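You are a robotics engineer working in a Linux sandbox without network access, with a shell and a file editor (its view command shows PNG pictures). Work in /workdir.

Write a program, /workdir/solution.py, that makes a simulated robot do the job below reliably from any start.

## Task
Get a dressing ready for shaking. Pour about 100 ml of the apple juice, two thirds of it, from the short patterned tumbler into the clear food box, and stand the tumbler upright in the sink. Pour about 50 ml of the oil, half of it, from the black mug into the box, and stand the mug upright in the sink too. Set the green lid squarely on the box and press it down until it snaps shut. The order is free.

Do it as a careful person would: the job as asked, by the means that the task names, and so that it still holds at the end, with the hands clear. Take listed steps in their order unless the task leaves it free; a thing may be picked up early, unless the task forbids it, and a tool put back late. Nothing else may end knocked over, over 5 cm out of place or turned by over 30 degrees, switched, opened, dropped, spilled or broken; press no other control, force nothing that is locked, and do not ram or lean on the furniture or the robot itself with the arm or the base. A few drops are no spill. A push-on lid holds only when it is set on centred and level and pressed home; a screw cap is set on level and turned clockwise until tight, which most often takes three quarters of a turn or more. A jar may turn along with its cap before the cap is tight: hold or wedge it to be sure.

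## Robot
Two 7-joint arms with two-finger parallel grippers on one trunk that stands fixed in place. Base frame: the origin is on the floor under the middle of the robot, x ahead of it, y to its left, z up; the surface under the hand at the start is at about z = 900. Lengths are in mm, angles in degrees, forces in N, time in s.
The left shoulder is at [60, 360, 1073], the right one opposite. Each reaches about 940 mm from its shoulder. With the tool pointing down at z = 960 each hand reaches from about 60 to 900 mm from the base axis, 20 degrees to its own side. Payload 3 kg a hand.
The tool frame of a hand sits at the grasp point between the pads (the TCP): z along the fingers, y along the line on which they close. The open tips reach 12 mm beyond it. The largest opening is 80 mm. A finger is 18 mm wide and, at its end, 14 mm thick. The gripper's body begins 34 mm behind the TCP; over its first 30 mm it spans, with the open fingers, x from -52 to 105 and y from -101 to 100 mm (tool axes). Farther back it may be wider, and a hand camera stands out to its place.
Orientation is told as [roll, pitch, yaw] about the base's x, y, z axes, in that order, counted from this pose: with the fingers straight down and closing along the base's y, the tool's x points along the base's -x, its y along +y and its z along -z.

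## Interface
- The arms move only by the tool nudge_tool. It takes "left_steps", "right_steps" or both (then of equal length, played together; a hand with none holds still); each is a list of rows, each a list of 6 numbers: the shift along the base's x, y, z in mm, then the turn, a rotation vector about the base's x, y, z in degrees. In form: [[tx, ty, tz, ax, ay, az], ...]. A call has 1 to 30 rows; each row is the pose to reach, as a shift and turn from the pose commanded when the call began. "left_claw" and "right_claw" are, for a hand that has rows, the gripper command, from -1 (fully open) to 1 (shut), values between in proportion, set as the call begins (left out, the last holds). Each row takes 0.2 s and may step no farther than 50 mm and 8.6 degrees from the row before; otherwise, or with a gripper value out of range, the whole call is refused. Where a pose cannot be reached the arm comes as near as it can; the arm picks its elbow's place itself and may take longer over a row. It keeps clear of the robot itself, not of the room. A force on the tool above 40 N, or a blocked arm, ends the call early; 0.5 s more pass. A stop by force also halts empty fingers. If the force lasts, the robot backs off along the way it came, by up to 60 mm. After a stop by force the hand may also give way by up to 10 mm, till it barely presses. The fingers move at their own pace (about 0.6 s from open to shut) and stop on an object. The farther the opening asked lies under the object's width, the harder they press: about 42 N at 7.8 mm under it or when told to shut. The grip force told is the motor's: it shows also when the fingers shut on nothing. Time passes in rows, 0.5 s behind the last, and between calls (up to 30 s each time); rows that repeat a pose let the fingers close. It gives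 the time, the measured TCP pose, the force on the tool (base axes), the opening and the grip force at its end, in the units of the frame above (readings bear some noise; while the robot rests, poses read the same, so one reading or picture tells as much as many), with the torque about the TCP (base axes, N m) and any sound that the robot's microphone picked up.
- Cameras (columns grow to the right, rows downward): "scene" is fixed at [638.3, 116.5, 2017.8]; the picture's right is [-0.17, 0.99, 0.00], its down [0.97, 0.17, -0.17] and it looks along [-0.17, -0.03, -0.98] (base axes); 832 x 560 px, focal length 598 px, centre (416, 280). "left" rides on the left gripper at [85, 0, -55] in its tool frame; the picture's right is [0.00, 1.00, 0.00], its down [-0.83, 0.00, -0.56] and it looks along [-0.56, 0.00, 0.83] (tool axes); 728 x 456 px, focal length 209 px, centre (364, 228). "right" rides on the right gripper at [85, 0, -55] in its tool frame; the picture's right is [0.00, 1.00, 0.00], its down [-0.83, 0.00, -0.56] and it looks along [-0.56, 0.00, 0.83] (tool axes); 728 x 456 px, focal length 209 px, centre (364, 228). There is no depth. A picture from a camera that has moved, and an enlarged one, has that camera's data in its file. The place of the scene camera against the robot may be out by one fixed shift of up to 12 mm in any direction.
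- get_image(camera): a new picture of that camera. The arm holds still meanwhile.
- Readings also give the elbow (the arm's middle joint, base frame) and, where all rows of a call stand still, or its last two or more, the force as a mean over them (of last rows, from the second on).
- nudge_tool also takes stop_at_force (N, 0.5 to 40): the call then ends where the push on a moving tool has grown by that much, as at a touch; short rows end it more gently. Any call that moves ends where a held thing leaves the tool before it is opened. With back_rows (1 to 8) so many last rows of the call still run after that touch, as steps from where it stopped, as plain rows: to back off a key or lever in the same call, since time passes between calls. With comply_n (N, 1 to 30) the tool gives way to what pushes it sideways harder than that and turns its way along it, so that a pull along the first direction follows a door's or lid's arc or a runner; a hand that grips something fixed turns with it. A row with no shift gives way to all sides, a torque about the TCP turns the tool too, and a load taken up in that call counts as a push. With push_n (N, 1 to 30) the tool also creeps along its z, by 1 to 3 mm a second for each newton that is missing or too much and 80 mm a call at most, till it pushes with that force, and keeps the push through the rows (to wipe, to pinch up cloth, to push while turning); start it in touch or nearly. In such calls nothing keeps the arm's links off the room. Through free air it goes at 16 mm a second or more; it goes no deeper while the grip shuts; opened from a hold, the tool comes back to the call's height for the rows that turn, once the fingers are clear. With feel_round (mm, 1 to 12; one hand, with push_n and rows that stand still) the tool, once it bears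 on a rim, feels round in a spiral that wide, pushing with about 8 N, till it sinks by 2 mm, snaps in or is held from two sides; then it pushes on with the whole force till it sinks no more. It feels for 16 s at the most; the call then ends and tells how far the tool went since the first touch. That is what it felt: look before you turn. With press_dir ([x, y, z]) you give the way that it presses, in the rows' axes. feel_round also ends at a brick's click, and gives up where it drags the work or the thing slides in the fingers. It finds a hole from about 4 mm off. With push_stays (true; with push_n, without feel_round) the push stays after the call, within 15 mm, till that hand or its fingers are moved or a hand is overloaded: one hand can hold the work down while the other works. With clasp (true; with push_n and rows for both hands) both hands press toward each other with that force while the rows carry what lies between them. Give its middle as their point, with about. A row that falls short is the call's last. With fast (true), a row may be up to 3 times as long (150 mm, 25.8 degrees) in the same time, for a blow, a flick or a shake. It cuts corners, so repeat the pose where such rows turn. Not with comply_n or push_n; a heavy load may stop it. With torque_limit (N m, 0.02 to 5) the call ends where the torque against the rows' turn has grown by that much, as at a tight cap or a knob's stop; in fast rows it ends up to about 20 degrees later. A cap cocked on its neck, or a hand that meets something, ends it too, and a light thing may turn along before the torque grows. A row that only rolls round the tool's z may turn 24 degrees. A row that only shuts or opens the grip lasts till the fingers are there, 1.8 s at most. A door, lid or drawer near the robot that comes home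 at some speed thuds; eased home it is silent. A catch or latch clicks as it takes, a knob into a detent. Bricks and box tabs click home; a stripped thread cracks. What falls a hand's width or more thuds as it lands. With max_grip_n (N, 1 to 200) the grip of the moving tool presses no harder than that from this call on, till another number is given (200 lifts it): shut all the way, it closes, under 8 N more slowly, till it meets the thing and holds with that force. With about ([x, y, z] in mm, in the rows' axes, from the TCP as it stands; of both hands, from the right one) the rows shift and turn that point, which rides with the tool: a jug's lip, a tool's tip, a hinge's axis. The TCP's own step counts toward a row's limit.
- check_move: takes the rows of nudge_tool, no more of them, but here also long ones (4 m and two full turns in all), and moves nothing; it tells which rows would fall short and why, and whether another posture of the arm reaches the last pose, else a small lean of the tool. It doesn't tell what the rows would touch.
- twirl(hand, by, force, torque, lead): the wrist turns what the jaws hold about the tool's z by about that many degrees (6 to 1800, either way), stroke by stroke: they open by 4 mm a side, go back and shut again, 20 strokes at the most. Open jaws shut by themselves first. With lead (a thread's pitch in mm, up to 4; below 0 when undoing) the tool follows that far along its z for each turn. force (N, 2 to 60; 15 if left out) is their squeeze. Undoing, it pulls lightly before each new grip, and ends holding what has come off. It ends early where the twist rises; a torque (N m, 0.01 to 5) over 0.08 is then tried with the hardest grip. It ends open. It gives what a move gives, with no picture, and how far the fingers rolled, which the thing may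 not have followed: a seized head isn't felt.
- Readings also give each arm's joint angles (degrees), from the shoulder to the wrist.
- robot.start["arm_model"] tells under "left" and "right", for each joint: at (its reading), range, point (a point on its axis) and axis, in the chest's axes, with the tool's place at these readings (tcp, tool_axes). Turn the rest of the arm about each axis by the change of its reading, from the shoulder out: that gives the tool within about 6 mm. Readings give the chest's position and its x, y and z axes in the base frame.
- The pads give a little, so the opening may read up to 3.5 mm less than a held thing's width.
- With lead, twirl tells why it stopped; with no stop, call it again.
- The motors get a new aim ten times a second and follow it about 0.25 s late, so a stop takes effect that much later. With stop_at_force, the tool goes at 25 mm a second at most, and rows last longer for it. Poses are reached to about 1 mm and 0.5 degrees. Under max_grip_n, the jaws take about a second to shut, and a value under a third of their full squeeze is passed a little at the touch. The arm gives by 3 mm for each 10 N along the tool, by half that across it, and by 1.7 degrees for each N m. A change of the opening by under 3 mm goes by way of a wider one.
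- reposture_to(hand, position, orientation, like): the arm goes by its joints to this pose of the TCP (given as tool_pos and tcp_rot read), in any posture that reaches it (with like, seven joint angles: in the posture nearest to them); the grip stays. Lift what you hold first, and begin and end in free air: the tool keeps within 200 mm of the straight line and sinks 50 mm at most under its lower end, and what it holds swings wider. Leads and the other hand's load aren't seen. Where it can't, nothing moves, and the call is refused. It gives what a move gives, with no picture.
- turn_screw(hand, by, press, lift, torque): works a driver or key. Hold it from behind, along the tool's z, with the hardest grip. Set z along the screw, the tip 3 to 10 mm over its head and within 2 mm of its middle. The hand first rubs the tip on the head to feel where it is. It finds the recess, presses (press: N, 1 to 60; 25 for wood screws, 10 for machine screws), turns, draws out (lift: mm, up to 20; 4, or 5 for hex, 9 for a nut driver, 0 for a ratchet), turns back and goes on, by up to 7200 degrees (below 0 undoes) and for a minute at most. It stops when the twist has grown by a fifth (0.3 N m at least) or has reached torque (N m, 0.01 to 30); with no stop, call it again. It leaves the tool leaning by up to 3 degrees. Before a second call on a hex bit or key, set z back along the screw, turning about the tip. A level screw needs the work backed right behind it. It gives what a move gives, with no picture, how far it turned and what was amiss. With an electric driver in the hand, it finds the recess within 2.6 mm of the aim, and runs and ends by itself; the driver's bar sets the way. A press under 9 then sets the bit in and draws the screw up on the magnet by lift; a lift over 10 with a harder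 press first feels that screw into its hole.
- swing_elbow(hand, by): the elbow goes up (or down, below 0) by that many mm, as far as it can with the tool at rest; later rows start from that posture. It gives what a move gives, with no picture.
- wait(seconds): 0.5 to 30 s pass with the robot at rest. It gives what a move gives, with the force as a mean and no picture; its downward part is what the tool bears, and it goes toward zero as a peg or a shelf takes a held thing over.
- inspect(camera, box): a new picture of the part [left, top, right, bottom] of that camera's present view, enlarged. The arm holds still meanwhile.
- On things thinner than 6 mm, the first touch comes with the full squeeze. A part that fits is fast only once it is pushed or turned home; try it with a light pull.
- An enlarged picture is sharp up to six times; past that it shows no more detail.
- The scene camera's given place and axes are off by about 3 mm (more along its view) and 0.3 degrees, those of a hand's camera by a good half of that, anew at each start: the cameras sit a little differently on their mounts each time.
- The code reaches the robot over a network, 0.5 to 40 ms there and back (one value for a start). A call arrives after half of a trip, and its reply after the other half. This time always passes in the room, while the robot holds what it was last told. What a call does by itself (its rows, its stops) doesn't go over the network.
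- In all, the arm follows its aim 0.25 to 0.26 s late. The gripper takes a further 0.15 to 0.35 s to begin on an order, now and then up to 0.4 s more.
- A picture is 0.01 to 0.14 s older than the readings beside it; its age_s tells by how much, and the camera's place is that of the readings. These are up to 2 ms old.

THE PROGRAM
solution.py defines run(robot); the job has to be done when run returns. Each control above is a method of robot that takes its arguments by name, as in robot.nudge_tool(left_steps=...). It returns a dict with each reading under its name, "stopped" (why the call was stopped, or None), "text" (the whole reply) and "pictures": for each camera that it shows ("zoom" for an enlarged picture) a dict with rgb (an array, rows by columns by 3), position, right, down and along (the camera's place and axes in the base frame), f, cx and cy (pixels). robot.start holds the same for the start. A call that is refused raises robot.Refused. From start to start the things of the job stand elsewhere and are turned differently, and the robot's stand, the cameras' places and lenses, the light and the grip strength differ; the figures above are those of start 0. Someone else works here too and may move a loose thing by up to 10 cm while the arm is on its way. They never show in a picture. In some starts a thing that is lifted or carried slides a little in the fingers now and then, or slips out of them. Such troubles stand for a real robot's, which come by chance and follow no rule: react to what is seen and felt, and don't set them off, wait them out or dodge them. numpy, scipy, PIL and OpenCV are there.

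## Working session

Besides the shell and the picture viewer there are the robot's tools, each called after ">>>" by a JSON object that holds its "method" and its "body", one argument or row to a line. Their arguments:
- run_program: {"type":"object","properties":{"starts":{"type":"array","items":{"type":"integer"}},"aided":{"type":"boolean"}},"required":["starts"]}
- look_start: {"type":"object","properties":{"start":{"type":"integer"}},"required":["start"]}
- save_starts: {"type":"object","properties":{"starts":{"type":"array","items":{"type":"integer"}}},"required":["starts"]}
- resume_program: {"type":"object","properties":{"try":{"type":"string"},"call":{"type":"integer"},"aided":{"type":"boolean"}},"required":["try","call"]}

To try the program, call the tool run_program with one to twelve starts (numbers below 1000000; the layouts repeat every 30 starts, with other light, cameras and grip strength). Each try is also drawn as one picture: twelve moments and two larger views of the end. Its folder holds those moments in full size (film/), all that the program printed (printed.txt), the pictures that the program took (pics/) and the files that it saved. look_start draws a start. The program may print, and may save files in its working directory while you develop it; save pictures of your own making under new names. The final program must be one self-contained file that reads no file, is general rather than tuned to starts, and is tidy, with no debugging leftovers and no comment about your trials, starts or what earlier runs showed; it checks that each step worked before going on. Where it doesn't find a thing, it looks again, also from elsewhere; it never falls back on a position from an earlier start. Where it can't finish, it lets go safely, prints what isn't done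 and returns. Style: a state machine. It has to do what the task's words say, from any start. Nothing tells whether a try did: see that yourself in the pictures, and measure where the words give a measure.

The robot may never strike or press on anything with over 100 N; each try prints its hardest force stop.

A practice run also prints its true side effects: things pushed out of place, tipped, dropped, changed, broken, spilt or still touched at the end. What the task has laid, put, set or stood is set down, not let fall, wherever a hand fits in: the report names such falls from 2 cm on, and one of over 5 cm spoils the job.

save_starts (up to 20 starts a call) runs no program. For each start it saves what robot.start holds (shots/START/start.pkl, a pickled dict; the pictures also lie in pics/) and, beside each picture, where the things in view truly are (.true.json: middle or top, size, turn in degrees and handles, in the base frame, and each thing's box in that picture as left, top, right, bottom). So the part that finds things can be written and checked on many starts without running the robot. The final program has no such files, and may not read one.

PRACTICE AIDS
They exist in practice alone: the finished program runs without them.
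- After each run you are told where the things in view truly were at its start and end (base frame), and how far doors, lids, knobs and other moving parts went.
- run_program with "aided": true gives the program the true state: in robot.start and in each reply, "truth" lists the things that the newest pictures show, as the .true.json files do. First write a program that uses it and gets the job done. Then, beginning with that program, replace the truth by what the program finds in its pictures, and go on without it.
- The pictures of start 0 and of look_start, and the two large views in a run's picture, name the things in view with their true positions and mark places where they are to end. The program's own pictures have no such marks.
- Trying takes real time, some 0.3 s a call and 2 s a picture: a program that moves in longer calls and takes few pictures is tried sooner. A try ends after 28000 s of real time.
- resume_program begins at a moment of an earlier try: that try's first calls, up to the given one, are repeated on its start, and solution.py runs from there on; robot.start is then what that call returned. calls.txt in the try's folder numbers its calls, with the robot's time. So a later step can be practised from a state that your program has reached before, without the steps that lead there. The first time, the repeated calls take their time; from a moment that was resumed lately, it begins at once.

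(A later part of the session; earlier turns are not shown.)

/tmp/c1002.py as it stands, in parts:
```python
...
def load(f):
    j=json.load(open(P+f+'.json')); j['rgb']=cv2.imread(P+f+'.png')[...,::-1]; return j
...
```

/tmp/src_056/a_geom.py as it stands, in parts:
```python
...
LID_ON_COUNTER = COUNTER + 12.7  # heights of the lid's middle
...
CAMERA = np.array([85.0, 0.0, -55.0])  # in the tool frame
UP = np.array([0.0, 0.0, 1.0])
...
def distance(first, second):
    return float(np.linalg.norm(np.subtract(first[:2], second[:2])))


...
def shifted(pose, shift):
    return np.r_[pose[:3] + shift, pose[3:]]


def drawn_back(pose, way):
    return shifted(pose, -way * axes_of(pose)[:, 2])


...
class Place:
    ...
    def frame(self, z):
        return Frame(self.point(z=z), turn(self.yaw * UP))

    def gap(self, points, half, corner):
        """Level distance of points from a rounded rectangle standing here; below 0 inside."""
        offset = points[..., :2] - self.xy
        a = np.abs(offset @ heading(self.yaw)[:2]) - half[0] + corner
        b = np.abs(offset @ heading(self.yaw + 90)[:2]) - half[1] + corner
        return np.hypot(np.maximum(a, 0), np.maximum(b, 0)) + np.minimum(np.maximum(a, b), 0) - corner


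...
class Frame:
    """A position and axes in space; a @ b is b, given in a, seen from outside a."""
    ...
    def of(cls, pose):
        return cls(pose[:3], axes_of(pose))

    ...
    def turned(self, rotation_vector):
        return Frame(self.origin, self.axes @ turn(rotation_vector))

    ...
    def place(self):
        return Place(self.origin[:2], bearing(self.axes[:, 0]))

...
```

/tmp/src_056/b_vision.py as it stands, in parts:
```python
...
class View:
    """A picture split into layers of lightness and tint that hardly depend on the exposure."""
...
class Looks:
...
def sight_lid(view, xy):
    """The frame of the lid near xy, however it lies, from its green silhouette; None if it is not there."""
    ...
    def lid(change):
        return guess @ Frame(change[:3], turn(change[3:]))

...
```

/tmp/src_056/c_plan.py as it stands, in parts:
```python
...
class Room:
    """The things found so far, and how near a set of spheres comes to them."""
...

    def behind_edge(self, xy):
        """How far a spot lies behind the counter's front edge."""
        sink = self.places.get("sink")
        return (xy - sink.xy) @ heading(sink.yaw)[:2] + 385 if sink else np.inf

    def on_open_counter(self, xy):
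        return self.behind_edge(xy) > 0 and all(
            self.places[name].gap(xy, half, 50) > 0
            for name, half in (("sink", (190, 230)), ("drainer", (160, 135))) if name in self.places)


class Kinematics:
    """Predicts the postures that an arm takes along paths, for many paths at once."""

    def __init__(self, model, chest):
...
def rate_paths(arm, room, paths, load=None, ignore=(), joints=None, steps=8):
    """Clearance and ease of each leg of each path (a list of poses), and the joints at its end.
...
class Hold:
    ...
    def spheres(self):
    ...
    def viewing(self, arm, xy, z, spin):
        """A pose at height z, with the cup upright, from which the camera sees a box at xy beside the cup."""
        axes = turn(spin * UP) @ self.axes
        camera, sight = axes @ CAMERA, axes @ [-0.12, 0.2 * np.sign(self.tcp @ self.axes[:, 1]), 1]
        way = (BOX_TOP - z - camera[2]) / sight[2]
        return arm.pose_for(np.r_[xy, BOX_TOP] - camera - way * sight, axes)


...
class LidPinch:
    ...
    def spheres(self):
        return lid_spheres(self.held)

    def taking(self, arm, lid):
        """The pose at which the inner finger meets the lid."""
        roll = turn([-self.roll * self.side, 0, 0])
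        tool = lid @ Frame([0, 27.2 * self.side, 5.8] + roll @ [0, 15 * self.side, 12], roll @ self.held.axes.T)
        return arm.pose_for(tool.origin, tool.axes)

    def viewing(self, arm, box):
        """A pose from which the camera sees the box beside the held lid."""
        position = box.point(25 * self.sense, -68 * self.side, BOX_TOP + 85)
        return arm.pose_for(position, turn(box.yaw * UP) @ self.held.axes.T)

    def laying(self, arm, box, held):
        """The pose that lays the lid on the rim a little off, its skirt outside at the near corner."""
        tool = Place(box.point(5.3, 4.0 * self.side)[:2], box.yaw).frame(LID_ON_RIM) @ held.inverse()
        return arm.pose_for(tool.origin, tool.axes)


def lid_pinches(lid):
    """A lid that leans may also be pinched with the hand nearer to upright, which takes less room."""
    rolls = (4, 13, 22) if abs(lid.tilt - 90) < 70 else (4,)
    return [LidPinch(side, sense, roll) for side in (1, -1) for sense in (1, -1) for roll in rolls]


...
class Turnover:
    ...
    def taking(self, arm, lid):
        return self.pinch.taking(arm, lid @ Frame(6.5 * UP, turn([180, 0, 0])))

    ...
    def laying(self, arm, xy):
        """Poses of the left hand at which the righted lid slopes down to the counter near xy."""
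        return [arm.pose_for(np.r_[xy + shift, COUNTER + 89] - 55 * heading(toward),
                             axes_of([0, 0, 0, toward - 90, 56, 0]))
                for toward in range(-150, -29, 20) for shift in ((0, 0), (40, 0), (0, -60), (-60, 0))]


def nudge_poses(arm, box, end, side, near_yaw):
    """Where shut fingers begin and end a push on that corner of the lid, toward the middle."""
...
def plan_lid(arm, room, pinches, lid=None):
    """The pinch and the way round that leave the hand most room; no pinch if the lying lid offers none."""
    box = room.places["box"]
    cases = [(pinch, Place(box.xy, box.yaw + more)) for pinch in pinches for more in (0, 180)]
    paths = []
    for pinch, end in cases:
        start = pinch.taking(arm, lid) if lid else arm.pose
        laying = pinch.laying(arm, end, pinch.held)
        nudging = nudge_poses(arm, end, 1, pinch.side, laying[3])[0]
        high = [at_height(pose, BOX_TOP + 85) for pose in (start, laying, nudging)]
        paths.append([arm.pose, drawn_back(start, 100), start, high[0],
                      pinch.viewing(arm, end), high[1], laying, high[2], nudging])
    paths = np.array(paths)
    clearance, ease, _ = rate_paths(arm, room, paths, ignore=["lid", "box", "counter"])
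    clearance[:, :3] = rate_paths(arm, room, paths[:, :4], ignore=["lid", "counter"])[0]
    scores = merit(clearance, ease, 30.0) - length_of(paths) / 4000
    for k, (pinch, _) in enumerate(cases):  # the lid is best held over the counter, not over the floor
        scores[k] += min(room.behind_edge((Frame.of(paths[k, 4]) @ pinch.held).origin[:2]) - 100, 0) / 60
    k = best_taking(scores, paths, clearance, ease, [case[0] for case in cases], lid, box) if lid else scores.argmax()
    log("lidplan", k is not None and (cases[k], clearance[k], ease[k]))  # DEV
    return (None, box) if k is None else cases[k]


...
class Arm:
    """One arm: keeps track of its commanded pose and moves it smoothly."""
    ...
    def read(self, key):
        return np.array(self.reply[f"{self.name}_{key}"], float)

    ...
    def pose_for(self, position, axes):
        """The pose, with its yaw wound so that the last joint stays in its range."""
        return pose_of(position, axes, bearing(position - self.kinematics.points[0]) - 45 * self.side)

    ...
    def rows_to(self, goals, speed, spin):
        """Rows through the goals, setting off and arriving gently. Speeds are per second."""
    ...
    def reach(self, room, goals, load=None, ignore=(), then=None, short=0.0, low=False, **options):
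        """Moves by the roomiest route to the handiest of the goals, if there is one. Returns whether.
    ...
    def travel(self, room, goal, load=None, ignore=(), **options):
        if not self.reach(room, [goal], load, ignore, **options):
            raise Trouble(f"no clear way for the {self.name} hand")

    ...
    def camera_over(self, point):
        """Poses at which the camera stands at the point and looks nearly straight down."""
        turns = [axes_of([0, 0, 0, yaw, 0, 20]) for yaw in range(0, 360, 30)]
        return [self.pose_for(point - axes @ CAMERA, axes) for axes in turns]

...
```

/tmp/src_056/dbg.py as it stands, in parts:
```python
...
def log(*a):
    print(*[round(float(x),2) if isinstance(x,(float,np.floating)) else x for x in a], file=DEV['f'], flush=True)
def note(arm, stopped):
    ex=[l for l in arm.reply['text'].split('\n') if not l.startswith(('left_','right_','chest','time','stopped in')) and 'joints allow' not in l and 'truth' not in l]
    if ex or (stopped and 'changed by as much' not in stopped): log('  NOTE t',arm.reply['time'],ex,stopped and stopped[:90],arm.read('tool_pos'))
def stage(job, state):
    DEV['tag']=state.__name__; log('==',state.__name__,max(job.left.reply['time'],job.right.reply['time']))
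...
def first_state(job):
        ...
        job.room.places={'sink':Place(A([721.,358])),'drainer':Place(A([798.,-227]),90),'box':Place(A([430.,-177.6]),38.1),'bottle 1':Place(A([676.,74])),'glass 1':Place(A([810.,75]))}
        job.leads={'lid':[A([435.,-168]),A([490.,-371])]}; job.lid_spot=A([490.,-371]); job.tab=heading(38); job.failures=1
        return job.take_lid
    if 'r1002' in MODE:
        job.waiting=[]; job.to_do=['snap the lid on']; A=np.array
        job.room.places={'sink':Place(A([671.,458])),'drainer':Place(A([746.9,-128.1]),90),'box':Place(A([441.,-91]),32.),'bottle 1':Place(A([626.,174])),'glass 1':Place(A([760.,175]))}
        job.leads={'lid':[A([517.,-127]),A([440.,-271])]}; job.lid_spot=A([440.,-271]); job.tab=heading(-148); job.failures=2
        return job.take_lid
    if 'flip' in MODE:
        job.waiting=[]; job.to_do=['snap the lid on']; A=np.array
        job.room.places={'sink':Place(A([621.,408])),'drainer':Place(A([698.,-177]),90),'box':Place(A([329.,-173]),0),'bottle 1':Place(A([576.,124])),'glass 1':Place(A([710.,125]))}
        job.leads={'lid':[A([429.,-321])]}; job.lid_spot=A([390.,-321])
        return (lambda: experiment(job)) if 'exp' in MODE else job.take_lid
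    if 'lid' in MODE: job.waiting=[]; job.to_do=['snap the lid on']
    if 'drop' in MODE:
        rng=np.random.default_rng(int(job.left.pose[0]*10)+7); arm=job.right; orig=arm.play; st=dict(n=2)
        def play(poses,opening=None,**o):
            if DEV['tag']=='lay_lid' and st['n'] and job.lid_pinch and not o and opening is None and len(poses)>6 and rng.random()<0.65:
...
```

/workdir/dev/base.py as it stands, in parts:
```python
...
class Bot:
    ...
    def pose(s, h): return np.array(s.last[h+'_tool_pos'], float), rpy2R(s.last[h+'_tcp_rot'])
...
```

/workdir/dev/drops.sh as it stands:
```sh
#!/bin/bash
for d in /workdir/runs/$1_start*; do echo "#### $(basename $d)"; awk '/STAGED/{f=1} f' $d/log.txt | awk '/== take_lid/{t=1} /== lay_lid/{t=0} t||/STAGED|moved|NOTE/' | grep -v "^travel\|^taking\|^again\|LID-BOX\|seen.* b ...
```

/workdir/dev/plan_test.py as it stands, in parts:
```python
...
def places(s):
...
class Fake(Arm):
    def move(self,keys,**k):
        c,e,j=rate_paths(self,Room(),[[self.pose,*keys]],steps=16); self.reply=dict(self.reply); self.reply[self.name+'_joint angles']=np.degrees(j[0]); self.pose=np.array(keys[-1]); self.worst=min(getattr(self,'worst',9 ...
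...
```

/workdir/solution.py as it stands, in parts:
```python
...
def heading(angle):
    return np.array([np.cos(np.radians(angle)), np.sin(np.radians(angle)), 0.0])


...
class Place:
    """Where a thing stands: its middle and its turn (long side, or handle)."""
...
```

View /tmp/m.png

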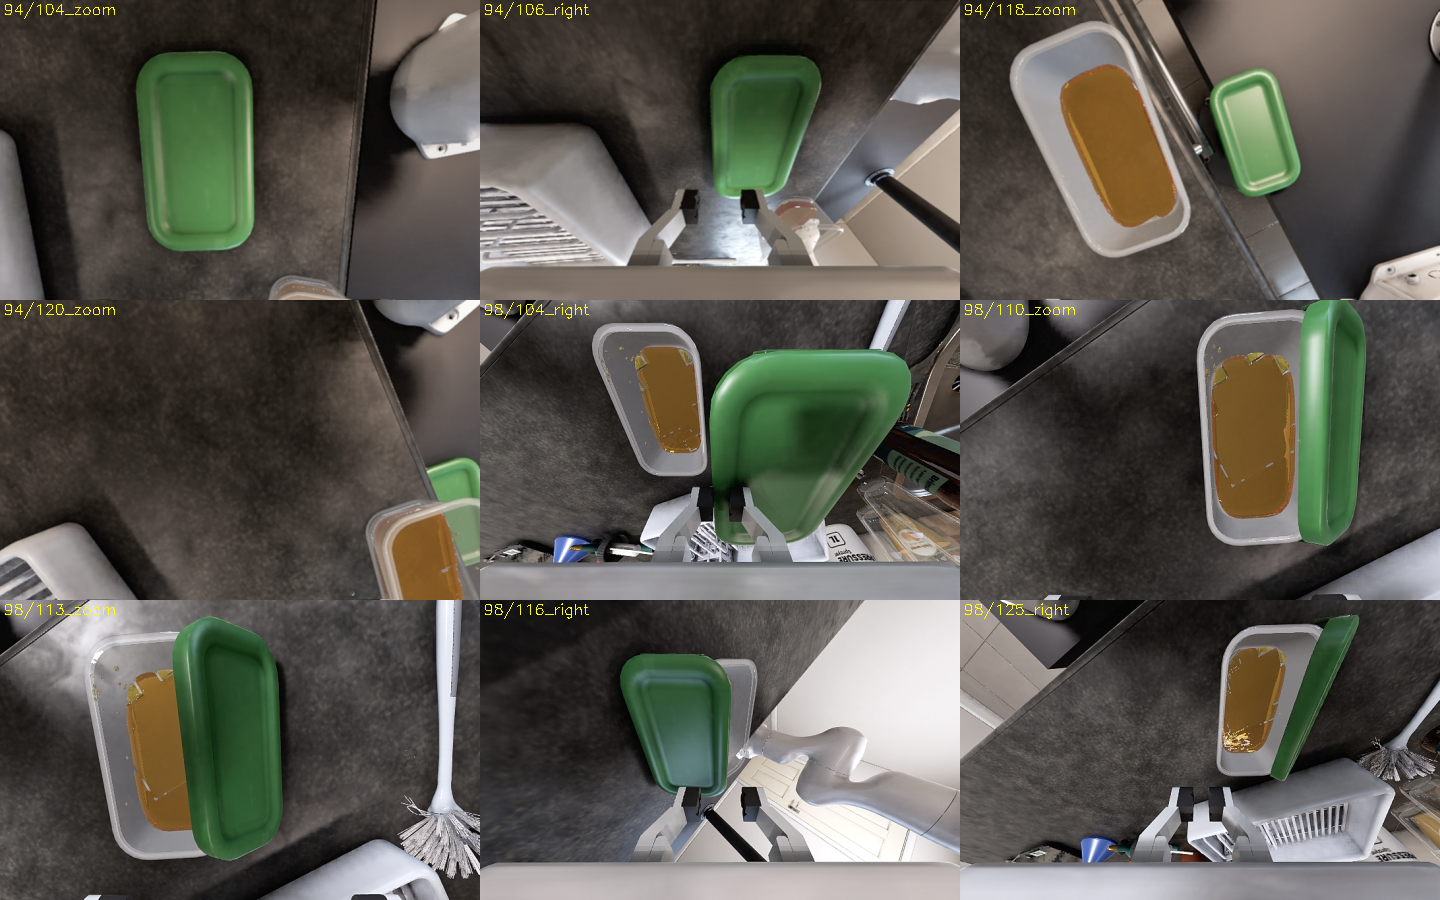

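```bash
cd /workdir; grep -l inhand runs/*/log.txt | head; for f in $(grep -l "inhand" runs/*/log.txt | tail -3); do echo $f; grep -E "inhand|NOTE" $f | cut -c1-150 | head -16; done; cat dev/slides.py | head -30
```

```text
runs/032_start14/log.txt
runs/033_start14/log.txt
runs/032_start14/log.txt
gripped t 411.6 inhand [ -0.3 -47.   10.9] tilt 180 w 2.2 f 24.5 z 919.0 [-1.8  1.2  4.5]
lifted t 413.0 inhand [ -0.1 -47.3  10.4] tilt 180 w 2.2 f 25.6 z 929.6 [-0.4  0.2 -0.8]
held t 416.5 inhand [ -0.1 -47.2  10.3] tilt 180 w 2.2 f 24.6 z 929.5 [ 0.6 -1.  -0.4]
held t 420.1 inhand [ -0.1 -47.2  11.3] tilt 180 w 2.2 f 25.3 z 929.5 [ 0.6 -0.1 -1. ]
held t 423.6 inhand [ -0.1 -47.2  11.3] tilt 180 w 2.2 f 25.1 z 929.5 [ 0.3 -0.5  0.1]
gripped t 437.4 inhand [ -0.6 -47.2  11.3] tilt 180 w 2.7 f 7.9 z 919.0 [ 0.4 -0.8  2.8]
lifted t 438.8 inhand [ -0.6 -47.4  11. ] tilt 180 w 2.7 f 8.2 z 929.7 [ 0.1 -0.6  0.1]
held t 442.3 inhand [ -0.4 -47.3  11. ] tilt 180 w 2.7 f 7.9 z 929.7 [1.  0.3 0.2]
held t 445.9 inhand [ -0.4 -47.3  11. ] tilt 180 w 2.7 f 8.0 z 929.7 [-0.2  0.1 -0.7]
held t 449.4 inhand [ -0.4 -47.3  11. ] tilt 180 w 2.7 f 7.6 z 929.7 [-0.5 -0.5 -0.6]
gripped t 462.8 inhand [ -0.8 -47.    7.5] tilt 180 w 3.0 f 11.3 z 920.8 [-0.6  0.4  0.5]
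lifted t 464.1 inhand [ -0.9 -46.9  11.5] tilt 175 w 2.3 f 10.5 z 931.9 [0.  0.2 0.5]
held t 467.7 inhand [ -0.7 -47.1  12.1] tilt 174 w 2.3 f 10.8 z 931.6 [ 0.   0.7 -0.2]
held t 471.2 inhand [ -0.7 -47.1  12.1] tilt 174 w 2.3 f 11.0 z 931.6 [ 0.2  0.  -0.4]
held t 474.7 inhand [ -0.7 -47.1  12.1] tilt 174 w 2.3 f 10.6 z 931.6 [0.1 0.5 0.4]
gripped t 489.6 inhand [  0.3 -47.6  11.5] tilt 176 w 2.5 f 7.1 z 918.4 [-2.7  0.   7.4]
runs/033_start14/log.txt
lifted t 415.6 inhand [ -5.  -47.1  11.3] tilt 176 w 2.2 f 24.4 z 949.8 [ 0.1 -0.1  0.7]
held t 419.1 inhand [ -5.9 -47.6  11.6] tilt 176 w 2.2 f 25.2 z 949.1 [-0.3 -0.3 -0.5]
held t 422.7 inhand [ -5.9 -47.6  11.6] tilt 176 w 2.2 f 24.7 z 949.1 [ 0.7  1.7 -1.1]
out t 424.8 inhand [ -5.4 -47.7  13.6] tilt 176 w 2.2 f 24.6 z 950.1 [ 0.  -0.1 -0.2]
back t 427.0 inhand [ -4.8 -47.   16.4] tilt 176 w 1.7 f 25.7 z 948.8 [-0.3  0.1 -0.1]
out t 429.1 inhand [ -4.9 -47.2  16.6] tilt 176 w 1.7 f 24.7 z 949.0 [0. 0. 0.]
back t 431.2 inhand [ -4.8 -47.7  16.2] tilt 176 w 1.7 f 25.1 z 948.7 [0.3 0.2 0.1]
out t 433.4 inhand [ -4.8 -46.9  16.8] tilt 176 w 1.7 f 25.0 z 950.2 [-0.7  1.1 -0.8]
back t 435.5 inhand [ -4.9 -47.4  16.1] tilt 176 w 1.7 f 24.7 z 948.6 [-0.5 -0.1 -0.5]
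out t 437.7 inhand [ -5.2 -47.5  16.1] tilt 176 w 1.7 f 24.6 z 948.5 [ 0.4  0.9 -0.4]
back t 439.8 inhand [ -5.4 -47.1  16.3] tilt 176 w 1.7 f 25.0 z 949.7 [ 0.4 -0.5 -0.5]
out t 441.9 inhand [ -5.4 -47.1  16.5] tilt 176 w 1.7 f 24.8 z 948.9 [ 0.2 -0.7 -0.8]
back t 444.1 inhand [ -5.2 -47.1  15.9] tilt 176 w 1.7 f 24.6 z 950.2 [ 0.2 -0.7  0.6]
import sys,re,glob,numpy as np
for d in sorted(glob.glob(f'runs/{sys.argv[1]}_start*'),key=lambda x:int(x.split('start')[1])):
    print('==',d); prev={}; out=[]
    for l in open(d+'/log.txt'):
        m=re.match(r'\s+(\w+) (tumbler|mug|lid) \[(.*?)\] tilt (\d+) w (\S+) f (\S+) t (\S+) z (\S+)',l)
        if m:
            tag,n=m[1],m[2]; v=np.array(m[3].split(),float)
            if tag in('lid_set','lid_done'): out.append(f'{tag} tilt {m[4]}'); continue
            if n not in prev: out.append(f'{n} f{m[6]} w{m[5]} tilt{m[4]} {v.round()}')
            elif np.linalg.norm(v-prev[n])>2.5: out.append(f'\n    SLIDE {tag} {(v-prev[n]).round()} w{m[5]} tilt{m[4]}\n')
            prev[n]=v
        elif 'moved' in l or 'TROUBLE' in l or 'heard' in l or 'touch True' in l[:11]: out.append('\n    '+l.strip()[:130]+'\n')
        elif l.startswith('press'): out.append('press z '+l.split('[')[1].split()[2])
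    print('   ',' | '.join(out))
```

```bash
cd /workdir; cat > dev/replan.py <<'EOF'
import pickle,sys,types,os,time,json
os.environ.setdefault('SHOW','taking lidplan turnplan slideplan')
sys.argv=sys.argv[:1]
exec(open('/workdir/dev/plan_test.py').read().split("if __name__")[0])
exec(open('/workdir/src/b_vision.py').read())
A=np.array
def pic(f):
    p=json.load(open(f+'.json')); p['rgb']=cv2.imread(f+'.png')[...,::-1]; return p
def setup(s,f):
    p=pic(f); st=pickle.load(open(f'/workdir/shots/{s}/start.pkl','rb')); arm=Fake(types.SimpleNamespace(start=st),'right')
    arm.move([A(( 330, -640, 1280, 0, 0, 0.))])
    B=A([p['right'],p['down'],p['along']]); T=A([[0,1,0],[-.83,0,-.56],[-.56,0,.83]]); axes=B.T@T; u,_,v=np.linalg.svd(axes); axes=u@v
    arm.move([arm.pose_for(A(p['position'])-axes@CAMERA,axes)])
    room=Room(); room.places={k:v for k,v in places(s).items() if k not in('tumbler','mug','lid')}
    return arm,room,View(p)
if __name__=='__main__':
  for s,f,l in ((4,'056_start94/pics/090_zoom',(390,-271)),(4,'056_start94/pics/104_zoom',(390,-271)),(8,'056_start98/pics/113_zoom',(410,-90))):
    arm,room,view=setup(s,'/workdir/runs/'+f); lid=sight_lid(view,A(l,float)); print('==',f,lid.origin,lid.place.yaw,round(lid.tilt,1),arm.pose)
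    flat=lid.tilt<8
    for flip in (0,180):
        L=lid.turned(flip*UP)
        if flat and L.axes[2,0]<0: continue
        if flat: L=L.place.frame(LID_ON_COUNTER).turned([0,-2.7,0])
        pinch,box=plan_lid(arm,room,lid_pinches(L),L)
        if pinch: print('   touch',pinch.taking(arm,L),'view',pinch.viewing(arm,box))
EOF
python dev/replan.py | sed 's/np.float64//g; s/array//g; s/LidPinch//' | cut -c1-330
```

```text
== 056_start94/pics/090_zoom [ 390.3 -270.8  914.8] 90.3224802801516 4.5 [ 449.9 -275.5 1090.    -0.1   -0.1   20.2]
   taking [(1, 1, 4, 30, (-3.8)), (1, -1, 4, 30, (-4.0)), (-1, 1, 4, 13, (-4.3)), (-1, -1, 4, 13, (-5.0))]
   lidplan (((side=1, sense=1, roll=4), Place(xy=([287., -76.]), yaw=80.0)), ([124.5,  30. ,  44.6, 138.5,  60.3,  60.3,  43. ,  43. ]), ([ 6. , -0.9, -0.2, 10.5, 18.4, 13.2, 15.3, 25.4]))
   touch [ 347.3 -271.8  929.4   90.2   -4.    -2.7] view [ 358.3  -63.2 1046.    80.     0.     0. ]
== 056_start94/pics/104_zoom [ 382.3 -267.7  914.2] 91.23793957936932 3.2 [ 345.8 -212.4 1087.9   90.1    0.1   19.8]
   taking [(1, 1, 4, 30, (-4.0)), (1, -1, 4, 29, (-4.3)), (-1, 1, 4, 21, (-3.6)), (-1, -1, 4, 21, (-4.4))]
   lidplan (((side=-1, sense=1, roll=4), Place(xy=([287., -76.]), yaw=80.0)), ([84.2, 21.1, 23.4, 36.8, 48.6, 89.2, 96.6, 70. ]), ([23.6, 17.1, 17.7, 16.7, 20.6, 20.5, 22.7, 33.3]))
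   touch [ 425.3 -267.6  929.4   91.3    4.    -2.7] view [ 224.4  -39.6 1046.    80.     0.     0. ]
== 056_start98/pics/113_zoom [411.3 -91.3 940.2] -25.896810955594894 49.0 [ 465.9 -121.7 1088.4  -30.1   -0.3   19.8]
   taking [(1, 1, 4, -20, (-11.7)), (1, 1, 13, -37, (-18.8)), (1, 1, 22, -53, (-29.7)), (1, -1, 4, -20, (-12.5)), (1, -1, 13, -37, (-24.0)), (1, -1, 22, -53, (-34.8)), (-1, 1, 4, 3, (-4.5)), (-1, 1, 13, 4, (-4.7)), (-1, 1, 22, 4, (-5.0)), (-1, -1, 4, 3, (-4.6)), (-1, -1, 13, 4, (-4.8)), (-1, -1, 22, 4, (-5.0))]
   lidplan (((side=-1, sense=-1, roll=4), Place(xy=([ 386., -146.]), yaw=154.0)), ([ 60.8,   3.3,   8.4,  70.6, 137.1,  89.2,  50. ,  50.8]), ([51. , 55.3, 58.1, 18.7, 20.7, 27.4, 25.3, 23.5]))
   touch [ 404.7 -105.4  983.7  154.2   45.    -0.3] view [ 378.7 -218.1 1046.   -26.     0.     0. ]
   taking [(1, 1, 4, 3, (-4.3)), (1, 1, 13, 4, (-4.5)), (1, 1, 22, 4, (-4.7)), (1, -1, 4, 3, (-5.4)), (1, -1, 13, 4, (-5.4)), (1, -1, 22, 4, (-5.5)), (-1, 1, 4, -20, (-12.2)), (-1, 1, 13, -37, (-23.7)), (-1, 1, 22, -53, (-34.5)), (-1, -1, 4, -20, (-12.1)), (-1, -1, 13, -37, (-19.2)), (-1, -1, 22, -53, (-29.7))]
   lidplan (((side=1, sense=1, roll=4), Place(xy=([ 386., -146.]), yaw=-26.0)), ([ 60.8,   3.3,   8.4,  70.6, 137.2,  89.2,  74. ,  34.2]), ([51. , 55.3, 58.1, 18.7, 20.8, 28.2, 29.7, 36.5]))
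   touch [ 404.7 -105.4  983.7  154.2   45.    -0.3] view [ 378.7 -218.1 1046.   -26.     0.     0. ]
```

```bash
cd /workdir; python - <<'EOF'
p='src/dbg.py'; s=open(p).read()
a="    if 'flip' in MODE:\n"
s=s.replace(a,'''    if MODE.startswith('res'):
        job.waiting=[]; job.to_do=['snap the lid on']; A=np.array
        tx,ty,bx,by,yaw,tab=map(float,MODE.split(':')[1].split(',')); tu=A([tx,ty])
        job.room.places={'sink':Place(tu+[-31,349]),'drainer':Place(tu+[46,-236],90),'box':Place(A([bx,by]),yaw),'bottle 1':Place(tu+[-76,65]),'glass 1':Place(tu+[58,66])}
        job.lid_spot=tu+[-262,-380]; job.leads={'lid':[job.right.pose[:2],job.lid_spot]}; job.tab=heading(tab); job.failures=1
        return job.take_lid
'''+a,1)
s=s.replace("""log('  NOTE t',arm.reply['time'],ex,stopped and stopped[:90],arm.read('tool_pos'))""","""log('  NOTE t',arm.reply['time'],ex,stopped and stopped[:90],arm.read('tool_pos'))
    if 'force' in MODE: log('     F',arm.read('tool_pos'),arm.read('wrist_force'),np.round(arm.read('torque'),2).tolist(),'w',arm.width,float(arm.read('grip_force')))""")
open(p,'w').write(s)
EOF
./build.sh "res_force:652,59,386,-146,-26,-26"; cp solution.py /tmp/dev_solution.py
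```

```text
1710 ../solution.py
```

>>> {"method": "resume_program", "body": {
  "try": "056_start98",
  "call": 86,
  "aided": true
}}

```text
start 98: the program ran to its end; ended at 474 s after 30 calls; force stops 0; side effects: none; picture: runs/057_start98/film.png
truly, at the start (base frame, mm): patterned tumbler middle [652.0, 59.0, 946.0], turned -78.0 degrees; food box middle [386.0, -146.0, 930.0], turned -26.0 degrees; sink bowl top [621.0, 408.0, 750.0], turned -90.0 degrees; mug middle [327.0, 433.0, 941.0], turned -129.0 degrees; beer bottle middle [576.0, 124.0, 1004.0], turned -90.0 degrees; table fork middle [449.0, 162.0, 907.0], turned -17.0 degrees; tall glass middle [710.0, 125.0, 964.0], turned -82.0 degrees; dish brush middle [489.0, 75.0, 922.0], turned -24.0 degrees; dish drainer middle [698.0, -177.0, 950.0], turned -90.0 degrees; lid middle [390.0, -321.0, 913.0], turned -90.0 degrees; soap pump middle [868.0, 177.0, 1056.0], slid to -0.0 (shut 0.0, open 11.0); mixer tap spout middle [829.0, 528.0, 1170.0], turned to 24.0 degrees (shut 0.0, open 60.0); tall glass middle [810.0, 128.0, 964.0], turned -65.0 degrees; pump collar middle [872.0, 180.0, 973.0], turned -86.0 degrees; chequered chopping board middle [927.0, 341.0, 1072.0], turned -90.0 degrees; soap dispenser middle [872.0, 180.0, 965.0], turned -86.0 degrees
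truly, at the end (base frame, mm): patterned tumbler middle [543.0, 348.0, 796.0], turned -64.0 degrees; food box middle [385.0, -151.0, 930.0], turned -25.0 degrees; sink bowl top [621.0, 408.0, 750.0], turned -90.0 degrees; mug middle [554.0, 512.0, 791.0], turned -169.0 degrees; sink plug middle [365.0, 630.0, 913.0], turned -90.0 degrees; mixer tap spout middle [829.0, 528.0, 1170.0], turned to 24.0 degrees (shut 0.0, open 60.0); beer bottle middle [576.0, 124.0, 1004.0], turned -90.0 degrees; table fork middle [449.0, 162.0, 907.0], turned -17.0 degrees; funnel middle [605.0, -715.0, 962.0], turned -90.0 degrees
truly, parts that move: soap pump slides from 0 (shut) to 11 (open) mm: -0 at the start, -0 to -0 on the way, -0 at the end; mixer tap spout turns from 0 (shut) to 60 (open) degrees: 24 at the start, 24 to 24 on the way, 24 at the end; relief valve slides from 0 (shut) to 8 (open) mm: -0 at the start, -0 to -0 on the way, -0 at the end; tap lever turns from 0 (shut) to 40 (open) degrees: 0 at the start, 0 to 0 on the way, 0 at the end; sprayer plunger slides from 0 (shut) to 85 (open) mm: 0 at the start, 0 to 0 on the way, 0 at the end
All done.
```

```bash
cd /workdir; sed 's/np.float64//g; s/array//g; s/LidPinch//' runs/057_start98/log.txt | cut -c1-200 | head -34; ls runs/057_start98/*.pkl
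```

```text
== take_lid 410.2
travel [ 422.6 -220.4 1089.2  -30.    -0.    20. ] [126.1 120.7 115.4 115.4] [25.  25.7 32.  38.4] 1099.9
     F [ 422.3 -219.2 1088.6] [-0.7 -0.1 -0.6] [-0.03, -0.01, 0.01] w 80.0 0.0
travel [ 463.8 -120.6 1089.2  -30.    -0.    20. ] [115.4 115.4 115.4 115.4] [38.4 39.1 44.8 50.7] 1089.25
     F [ 465.8 -121.5 1088.8] [ 0.4 -0.3 -0.4] [0.02, 0.0, 0.02] w 80.0 0.0
   seen 2 lid [411.9 -91.2] 154.09 score 48.87 940.33 err (([0.9, 1.8, 0.1]), 49)
taking [(1, 1, 4, -20, (-11.6)), (1, 1, 13, -37, (-18.7)), (1, 1, 22, -52, (-29.4)), (1, -1, 4, -20, (-12.4)), (1, -1, 13, -37, (-24.0)), (1, -1, 22, -52, (-34.0)), (-1, 1, 4, 4, (-4.5)), (-1, 1, 13, 
lidplan (((side=-1, sense=-1, roll=4), Place(xy=([ 386., -146.]), yaw=154.0)), ([ 60.5,   3.6,   8.6,  70.4, 145.8,  89.2,  64.7,  65.5]), ([50.8, 57.3, 58. , 18.3, 20.3, 27.1, 18.9, 17.5]))
travel [ 424.   -67.4 1026.2  154.2   44.9   -0.3] [115.4  79.   45.1  63.2] [50.7 49.7 56.8 62. ] 1089.25
     F [ 443.5  -94.  1058.4] [-0.1 -0.1 -0.8] [0.03, 0.0, -0.03] w 30.0 0.1
     F [ 424.6  -67.9 1026.2] [-0.3  0.5 -0.7] [-0.02, 0.01, 0.02] w 30.0 0.0
again [-0.6 -3.6 -0.6]
     F [409.2 -96.3 993.7] [ 0.6  0.3 -0.6] [0.02, -0.04, -0.03] w 30.0 0.0
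     F [ 404.5 -105.4  983. ] [ 1.  -0.3  0.1] [0.03, 0.01, 0.0] w 30.0 0.0
met True -0.76
lid touch -0.76
     F [ 404.8 -106.5  982.5] [1.6 3.1 3.3] [0.05, -0.04, 0.02] w 30.0 0.0
     F [ 405.2 -106.1  983.8] [1.7 3.1 7.5] [-0.05, 0.07, 0.03] w 10.5 34.8
lid width 10.5 (side=-1, sense=-1, roll=4)
     F [ 404.4 -106.2 1047. ] [ 0.1  0.6 -0.8] [-0.01, 0.01, 0.03] w 10.5 35.1
== lay_lid 433.6
lidplan (((side=-1, sense=-1, roll=4), Place(xy=([ 386., -146.]), yaw=154.0)), ([ 70.2,  59.8,  59.3,  71.2, 145. ,  89.2,  61.7,  62.5]), ([50. , 52.7, 61. , 18.3, 20.3, 27.1, 20.1, 18.9]))
travel [ 378.7 -218.1 1046.   -26.     0.     0. ] [34.4 28.4 47.7 60.3] [61.2 35.4 20.5 19. ] 1065.0
     F [ 390.8 -162.6 1064.6] [ 0.9 -0.6  0.4] [-0.02, 0.04, 0.03] w 10.5 34.9
     F [ 377.9 -217.7 1046.2] [-0.7 -0.3 -0.3] [-0.02, 0.01, 0.01] w 10.5 34.4
   moved food box [ 386. -146.  930.] -> [ 385. -148.  930.] -26.0 tilt 0
   seen 4 box [ 383.9 -147.2] 154.5 score 0.56 900.0 err [-1.1  0.8  0.5]
   seen 4 lid [ 360.1 -256.3] 154.39 score 0.95 0.23 err (([ 1.1, -0.3,  0.4]), 1)
     F [ 399.  -102.4 1000.5] [0.7 0.1 0.3] [-0.02, -0.01, -0.01] w 10.5 35.1
     F [ 398.4 -102.5  986.4] [-0.2 -0.7 -0.9] [0.04, -0.05, -0.02] w 10.5 35.0
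lid set 0.53
     F [ 399.2 -102.   986.5] [-0.5  0.1 -0.7] [0.01, -0.01, 0.02] w 23.8 0.0
     F [ 398.  -102.7 1032.9] [ 0.2 -0.1  0.7] [0.01, 0.03, 0.01] w 23.8 0.0
   LID-BOX 5 a -8.4 v 5.9 z 968.0 dyaw 1.0 tilt 9 lidyaw -25.0
runs/057_start98/01_take_lid.pkl
runs/057_start98/02_take_lid.pkl
runs/057_start98/03_take_lid.pkl
runs/057_start98/04_lay_lid.pkl
runs/057_start98/05_lay_lid.pkl
runs/057_start98/06_seat_lid.pkl
runs/057_start98/07_press_lid.pkl
```

```bash
cd /workdir; cat > solution.py <<'EOF'
def run(robot):
    print("\n".join(l for l in robot.start["text"].split("\n") if not l.startswith(("left", "chest"))))
    robot.get_image(camera="right"); robot.get_image(camera="scene")
EOF
```

```text
(no output)
```

>>> {"method": "resume_program", "body": {
  "try": "056_start98",
  "call": 97
}}

```text
start 98: the program ran to its end; ended at 431 s after 2 calls; force stops 1, the hardest at 40 N; side effects: food box/cap is still touched; picture: runs/058_start98/film.png
truly, at the start (base frame, mm): patterned tumbler middle [652.0, 59.0, 946.0], turned -78.0 degrees; food box middle [386.0, -146.0, 930.0], turned -26.0 degrees; sink bowl top [621.0, 408.0, 750.0], turned -90.0 degrees; mug middle [327.0, 433.0, 941.0], turned -129.0 degrees; beer bottle middle [576.0, 124.0, 1004.0], turned -90.0 degrees; table fork middle [449.0, 162.0, 907.0], turned -17.0 degrees; tall glass middle [710.0, 125.0, 964.0], turned -82.0 degrees; dish brush middle [489.0, 75.0, 922.0], turned -24.0 degrees; dish drainer middle [698.0, -177.0, 950.0], turned -90.0 degrees; lid middle [390.0, -321.0, 913.0], turned -90.0 degrees; soap pump middle [868.0, 177.0, 1056.0], slid to -0.0 (shut 0.0, open 11.0); mixer tap spout middle [829.0, 528.0, 1170.0], turned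 to 24.0 degrees (shut 0.0, open 60.0); tall glass middle [810.0, 128.0, 964.0], turned -65.0 degrees; pump collar middle [872.0, 180.0, 973.0], turned -86.0 degrees; chequered chopping board middle [927.0, 341.0, 1072.0], turned -90.0 degrees; soap dispenser middle [872.0, 180.0, 965.0], turned -86.0 degrees
truly, at the end (base frame, mm): patterned tumbler middle [543.0, 348.0, 796.0], turned -64.0 degrees; food box middle [385.0, -148.0, 930.0], turned -26.0 degrees; sink bowl top [621.0, 408.0, 750.0], turned -90.0 degrees; mug middle [554.0, 512.0, 791.0], turned -169.0 degrees; lid middle [413.0, -91.0, 942.0], turned 154.0 degrees; dish brush middle [490.0, 78.0, 922.0], turned -24.0 degrees; table fork middle [449.0, 162.0, 907.0], turned -17.0 degrees; beer bottle middle [576.0, 124.0, 1004.0], turned -90.0 degrees; dish drainer middle [698.0, -177.0, 950.0], turned -90.0 degrees; sink plug middle [365.0, 630.0, 913.0], turned -90.0 degrees; tall glass middle [710.0, 125.0, 964.0], turned -82.0 degrees; mixer tap spout middle [829.0, 528.0, 1170.0], turned to 24.0 degrees (shut 0.0, open 60.0)
truly, parts that move: soap pump slides from 0 (shut) to 11 (open) mm: -0 at the start, -0 to -0 on the way, -0 at the end; mixer tap spout turns from 0 (shut) to 60 (open) degrees: 24 at the start, 24 to 24 on the way, 24 at the end; sprayer plunger slides from 0 (shut) to 85 (open) mm: 0 at the start, 0 to 0 on the way, 0 at the end
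time: 431.3
right_tool_pos: [404.7, -106.9, 984.4]
right_tcp_rot: [44.8, -0.4, 154.2]
right_wrist_force: [0.8, 1.0, 1.0]
right_mean force: [0.82, 1.75, 6.39]
right_torque: [0.0, -0.07, 0.0]
right_grip_width: 10.7
right_grip_force: 35.1
right_joint angles: [32.2, 11.9, 11.7, 116.8, -15.9, 94.8, -104.8]
right_elbow: [172.4, -270.7, 1362.7]
right joints allow a turn about the tool's z of: [220.0, -100.0]
stops so far: 1, the hardest at 40 N
stopped in row 1 (right hand): the force on the tool passed its limit at 40 N (the readings are from after the stop); the commanded pose is now the measured one
```

>>> {"method": "resume_program", "body": {
  "try": "056_start98",
  "call": 96
}}

```text
start 98: the program ran to its end; ended at 430 s after 2 calls; force stops 0; side effects: food box/cap is still touched; picture: runs/059_start98/film.png
truly, at the start (base frame, mm): patterned tumbler middle [652.0, 59.0, 946.0], turned -78.0 degrees; food box middle [386.0, -146.0, 930.0], turned -26.0 degrees; sink bowl top [621.0, 408.0, 750.0], turned -90.0 degrees; mug middle [327.0, 433.0, 941.0], turned -129.0 degrees; beer bottle middle [576.0, 124.0, 1004.0], turned -90.0 degrees; table fork middle [449.0, 162.0, 907.0], turned -17.0 degrees; tall glass middle [710.0, 125.0, 964.0], turned -82.0 degrees; dish brush middle [489.0, 75.0, 922.0], turned -24.0 degrees; dish drainer middle [698.0, -177.0, 950.0], turned -90.0 degrees; lid middle [390.0, -321.0, 913.0], turned -90.0 degrees; soap pump middle [868.0, 177.0, 1056.0], slid to -0.0 (shut 0.0, open 11.0); mixer tap spout middle [829.0, 528.0, 1170.0], turned to 24.0 degrees (shut 0.0, open 60.0); tall glass middle [810.0, 128.0, 964.0], turned -65.0 degrees; pump collar middle [872.0, 180.0, 973.0], turned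 -86.0 degrees; chequered chopping board middle [927.0, 341.0, 1072.0], turned -90.0 degrees; soap dispenser middle [872.0, 180.0, 965.0], turned -86.0 degrees
truly, at the end (base frame, mm): patterned tumbler middle [543.0, 348.0, 796.0], turned -64.0 degrees; food box middle [386.0, -146.0, 930.0], turned -26.0 degrees; sink bowl top [621.0, 408.0, 750.0], turned -90.0 degrees; mug middle [554.0, 512.0, 791.0], turned -169.0 degrees; lid middle [412.0, -93.0, 942.0], turned 154.0 degrees; dish brush middle [490.0, 78.0, 922.0], turned -24.0 degrees; table fork middle [449.0, 162.0, 907.0], turned -17.0 degrees; beer bottle middle [576.0, 124.0, 1004.0], turned -90.0 degrees; dish drainer middle [698.0, -177.0, 950.0], turned -90.0 degrees; sink plug middle [365.0, 630.0, 913.0], turned -90.0 degrees; tall glass middle [710.0, 125.0, 964.0], turned -82.0 degrees; mixer tap spout middle [829.0, 528.0, 1170.0], turned to 24.0 degrees (shut 0.0, open 60.0)
truly, parts that move: soap pump slides from 0 (shut) to 11 (open) mm: -0 at the start, -0 to -0 on the way, -0 at the end; mixer tap spout turns from 0 (shut) to 60 (open) degrees: 24 at the start, 24 to 24 on the way, 24 at the end; sprayer plunger slides from 0 (shut) to 85 (open) mm: 0 at the start, 0 to 0 on the way, 0 at the end
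time: 430.3
right_tool_pos: [404.6, -106.5, 982.6]
right_tcp_rot: [44.8, -0.4, 154.2]
right_wrist_force: [-0.1, 1.8, 5.0]
right_torque: [0.05, 0.0, -0.01]
right_grip_width: 30.1
right_grip_force: 0.0
right_joint angles: [32.2, 12.1, 11.7, 116.8, -15.9, 94.6, -104.7]
right_elbow: [173.6, -267.3, 1362.9]
right joints allow a turn about the tool's z of: [220.0, -100.0]
```

```bash
cd /workdir; cp runs/051_start84/solution.py solution.py; cat > dev/carry.py <<'EOF'
import os,sys
os.environ['SHOW']='none'
args=sys.argv[1:]
exec(open('/workdir/dev/replan.py').read().split("if __name__")[0])
def hazards(room,xy): return room.behind_edge(xy), room.places['drainer'].gap(xy,(170,145),20)
for s in (map(int,args) if args else range(30)):
    P=places(s); st=pickle.load(open(f'/workdir/shots/{s}/start.pkl','rb')); arm=Fake(types.SimpleNamespace(start=st),'right')
    arm.move([A((440,-280,1240,0,0,15.))]); arm.move([A((330,-640,1280,0,0,0.))])
    room=Room(); room.places={k:v for k,v in P.items() if k not in('tumbler','mug')}
    arm.reach(room,arm.camera_over(np.r_[P['lid'].xy,1170]))
    lid=P['lid'].frame(LID_ON_COUNTER).turned([0,-2.7,0])
    pinch,box=plan_lid(arm,room,lid_pinches(lid),lid); touch=pinch.taking(arm,lid)
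    arm.worst=99; arm.travel(room,drawn_back(touch,60),ignore=['lid']); arm.move([touch]); e0=arm.worst; del room.places['lid']
    c0=rate_paths(arm,room,[[touch,touch]],ignore=['counter'])[0].min()
    arm.move([shifted(touch,33*UP)]); arm.worst=99
    _,box=plan_lid(arm,room,[pinch]); keys=[arm.pose]; mv=arm.move
    arm.move=lambda k,**o:(keys.extend(k),mv(k))
    arm.travel(room,pinch.viewing(arm,box),pinch.spheres(),low=True); K=A(keys); rows=len(Arm.rows_to(types.SimpleNamespace(pose=K[0]),K[1:],130,40))
    lay=pinch.laying(arm,box,pinch.held); mv([lay]); mv([nudge_poses(arm,box,1,pinch.side,lay[3])[0]])
    H=A([hazards(room,(Frame.of(a+t*(b-a))@pinch.held).origin[:2]) for a,b in zip(K[:-1],K[1:]) for t in np.linspace(0,1,6)])
    print(f'{s:2d} side {pinch.side:2d} {pinch.sense:2d} turn {K[-1,3]-K[0,3]:5.0f} rows {rows:2d} z {K[1,2]:.0f} bow {distance(K[2],(K[1]+K[3])/2):3.0f} clear {c0:3.0f} ease {e0:3.0f} {arm.worst:3.0f} | edge {H[:,0].min():4.0f} drainer {H[:,1].min():4.0f} | box edge {room.behind_edge(box.xy):4.0f}')
EOF
python dev/carry.py
```

```text
Traceback (most recent call last):
  File "/workdir/dev/carry.py", line 4, in <module>
    exec(open('/workdir/dev/replan.py').read().split("if __name__")[0])
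    ~~~~^^^^^^^^^^^^^^^^^^^^^^^^^^^^^^^^^^^^^^^^^^^^^^^^^^^^^^^^^^^^^^^
  File "<string>", line 4
    exec(open('/workdir/dev/plan_test.py').read().split("
                                                        ^
SyntaxError: unterminated string literal (detected at line 4)
```

```bash
cd /workdir; sed -i "s|^exec(open('/workdir/dev/replan.py.*|exec(open('/workdir/dev/replan.py').read().rsplit('if __name__',1)[0])|" dev/carry.py; python dev/carry.py
```

```text
 0 side  1  1 turn   -71 rows 14 z 1025 bow   0 clear  30 ease  14  16 | edge  155 drainer  116 | box edge  141
 1 side -1  1 turn    -0 rows 14 z 1025 bow   0 clear  13 ease  17  19 | edge   87 drainer  164 | box edge  198
 2 side  1  1 turn    -4 rows 16 z 1025 bow   0 clear  30 ease  15  17 | edge  155 drainer  -42 | box edge  246
 3 side  1  1 turn   -52 rows 12 z 1025 bow   0 clear  30 ease  14  16 | edge  155 drainer  138 | box edge   91
 4 side  1  1 turn   -10 rows 13 z 1025 bow   0 clear  30 ease  -0   2 | edge  155 drainer  152 | box edge   51
 5 side  1  1 turn   -60 rows 13 z 1025 bow   0 clear  30 ease  15  17 | edge  155 drainer   71 | box edge  169
 6 side  1  1 turn     0 rows 15 z 1025 bow   0 clear  30 ease  14  16 | edge  155 drainer   62 | box edge  144
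 7 side -1  1 turn   -90 rows 17 z 1025 bow   0 clear  13 ease  27  25 | edge  132 drainer  164 | box edge  108
 8 side -1  1 turn  -116 rows 20 z 1025 bow   0 clear  13 ease  17  14 | edge  153 drainer   96 | box edge  150
 9 side -1  1 turn    -0 rows 18 z 1065 bow   0 clear  13 ease  17  18 | edge   33 drainer  164 | box edge  144
10 side -1  1 turn  -125 rows 21 z 1025 bow   0 clear  13 ease  17  15 | edge  153 drainer   58 | box edge  175
11 side -1  1 turn   -69 rows 15 z 1025 bow   0 clear  13 ease  27  29 | edge  121 drainer  164 | box edge  138
12 side -1  1 turn   -58 rows 15 z 1025 bow   0 clear  13 ease  27  29 | edge  117 drainer  164 | box edge  155
13 side  1  1 turn   -84 rows 16 z 1025 bow   0 clear  30 ease  14  16 | edge  155 drainer  151 | box edge  123
14 side -1  1 turn   -90 rows 17 z 1025 bow   0 clear  13 ease  17   7 | edge  118 drainer  164 | box edge   93
15 side -1 -1 turn   186 rows 29 z 1025 bow   0 clear  13 ease  26  20 | edge  153 drainer   12 | box edge  197
16 side -1  1 turn   108 rows 19 z 1025 bow   0 clear  13 ease  27  27 | edge  151 drainer  126 | box edge  180
17 side -1  1 turn    98 rows 18 z 1025 bow   0 clear  13 ease  27  29 | edge  153 drainer  114 | box edge  212
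18 side -1 -1 turn    88 rows 16 z 1025 bow   0 clear  13 ease  26  21 | edge  125 drainer  164 | box edge  104
19 side -1  1 turn    69 rows 14 z 1025 bow   0 clear  13 ease  17  19 | edge  133 drainer  164 | box edge  196
20 side  1  1 turn   -87 rows 16 z 1025 bow   0 clear  30 ease  15  17 | edge  123 drainer  161 | box edge   92
21 side  1 -1 turn   125 rows 21 z 1025 bow   0 clear  30 ease  15  17 | edge  152 drainer  152 | box edge  195
22 side -1  1 turn    65 rows 14 z 1025 bow   0 clear  13 ease  27  28 | edge   96 drainer  164 | box edge  166
23 side -1  1 turn   -79 rows 16 z 1025 bow   0 clear  13 ease  26  28 | edge  152 drainer  146 | box edge  172
24 side -1 -1 turn   184 rows 28 z 1025 bow   0 clear  13 ease  26  13 | edge  153 drainer   56 | box edge  152
25 side  1  1 turn   -81 rows 16 z 1025 bow   0 clear  30 ease  14  16 | edge  155 drainer  154 | box edge  113
26 side -1  1 turn   -84 rows 16 z 1025 bow   0 clear  13 ease  17  11 | edge  135 drainer  164 | box edge  123
27 side -1  1 turn  -129 rows 22 z 1025 bow   0 clear  13 ease  35  17 | edge  148 drainer  138 | box edge   90
28 side  1 -1 turn   101 rows 18 z 1025 bow   0 clear  30 ease  23  24 | edge  155 drainer  128 | box edge  186
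29 side -1 -1 turn   100 rows 18 z 1025 bow   0 clear  13 ease  17  14 | edge  153 drainer   76 | box edge  197
```

```bash
cd /workdir; python dev/carry.py > /tmp/carry_old.txt; python - <<'EOF'
p='src/c_plan.py'; s=open(p).read()
def rep(a,b):
    global s
    assert s.count(a)==1,(s.count(a),a)
    s=s.replace(a,b)
rep('''    def behind_edge(self, xy):
        """How far a spot lies behind the counter's front edge."""
        sink = self.places.get("sink")
        return (xy - sink.xy) @ heading(sink.yaw)[:2] + 385 if sink else np.inf

    def on_open_counter(self, xy):
        return self.behind_edge(xy) > 0 and all(
            self.places[name].gap(xy, half, 50) > 0
            for name, half in (("sink", (190, 230)), ("drainer", (160, 135))) if name in self.places)
''','''    def behind_edge(self, xy):
        """How far a spot lies behind the counter's front edge."""
        sink = self.places.get("sink")
        return (xy - sink.xy) @ heading(sink.yaw)[:2] + 385 if sink else np.inf

    def off_fixtures(self, xy):
        """How far a spot lies from the sink and the drainer."""
        return min((self.places[name].gap(xy, half, 50)
                    for name, half in (("sink", (190, 230)), ("drainer", (160, 135))) if name in self.places),
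                   default=np.inf)

    def on_open_counter(self, xy):
        return self.behind_edge(xy) > 0 and self.off_fixtures(xy) > 0
''')
rep('''    for k, (pinch, _) in enumerate(cases):  # the lid is best held over the counter, not over the floor
        scores[k] += min(room.behind_edge((Frame.of(paths[k, 4]) @ pinch.held).origin[:2]) - 100, 0) / 60
''','''    for k, (pinch, _) in enumerate(cases):  # the lid belongs over open counter, not over the floor or the drainer
        held_at = (Frame.of(paths[k, 4]) @ pinch.held).origin[:2]
        scores[k] += min(room.behind_edge(held_at) - 110, 0) / 15 + min(room.off_fixtures(held_at) - 60, 0) / 25
''')
open(p,'w').write(s)
EOF
python dev/carry.py > /tmp/carry_new.txt; diff /tmp/carry_old.txt /tmp/carry_new.txt | grep '^[<>]'; python dev/replan.py | grep -v taking | sed 's/np.float64//g; s/array//g; s/LidPinch//' | cut -c1-230 | head -6
```

```text
<  9 side -1  1 turn    -0 rows 18 z 1065 bow   0 clear  13 ease  17  18 | edge   33 drainer  164 | box edge  144
>  9 side -1 -1 turn   180 rows 28 z 1025 bow   0 clear  13 ease  17   2 | edge  153 drainer   62 | box edge  144
< 22 side -1  1 turn    65 rows 14 z 1025 bow   0 clear  13 ease  27  28 | edge   96 drainer  164 | box edge  166
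> 22 side -1  1 turn  -115 rows 20 z 1025 bow   0 clear  13 ease  27  27 | edge  153 drainer   81 | box edge  166
== 056_start94/pics/090_zoom [ 390.3 -270.8  914.8] 90.3224802801516 4.5 [ 449.9 -275.5 1090.    -0.1   -0.1   20.2]
   lidplan (((side=1, sense=1, roll=4), Place(xy=([287., -76.]), yaw=80.0)), ([124.5,  30. ,  44.6, 138.5,  60.3,  60.3,  43. ,  43. ]), ([ 6. , -0.9, -0.2, 10.5, 18.4, 13.2, 15.3, 25.4]))
   touch [ 347.3 -271.8  929.4   90.2   -4.    -2.7] view [ 358.3  -63.2 1046.    80.     0.     0. ]
== 056_start94/pics/104_zoom [ 382.3 -267.7  914.2] 91.23793957936932 3.2 [ 345.8 -212.4 1087.9   90.1    0.1   19.8]
   lidplan (((side=1, sense=1, roll=4), Place(xy=([287., -76.]), yaw=80.0)), ([117.3,  30. ,  44.6, 140.5,  61.8,  61.8,  43.7,  43.6]), ([ 5.1, -2. , -1.2,  9.8, 18.4, 13.2, 15.3, 25.4]))
   touch [ 339.3 -269.4  929.4   91.1   -4.    -2.7] view [ 358.3  -63.2 1046.    80.     0.     0. ]
```

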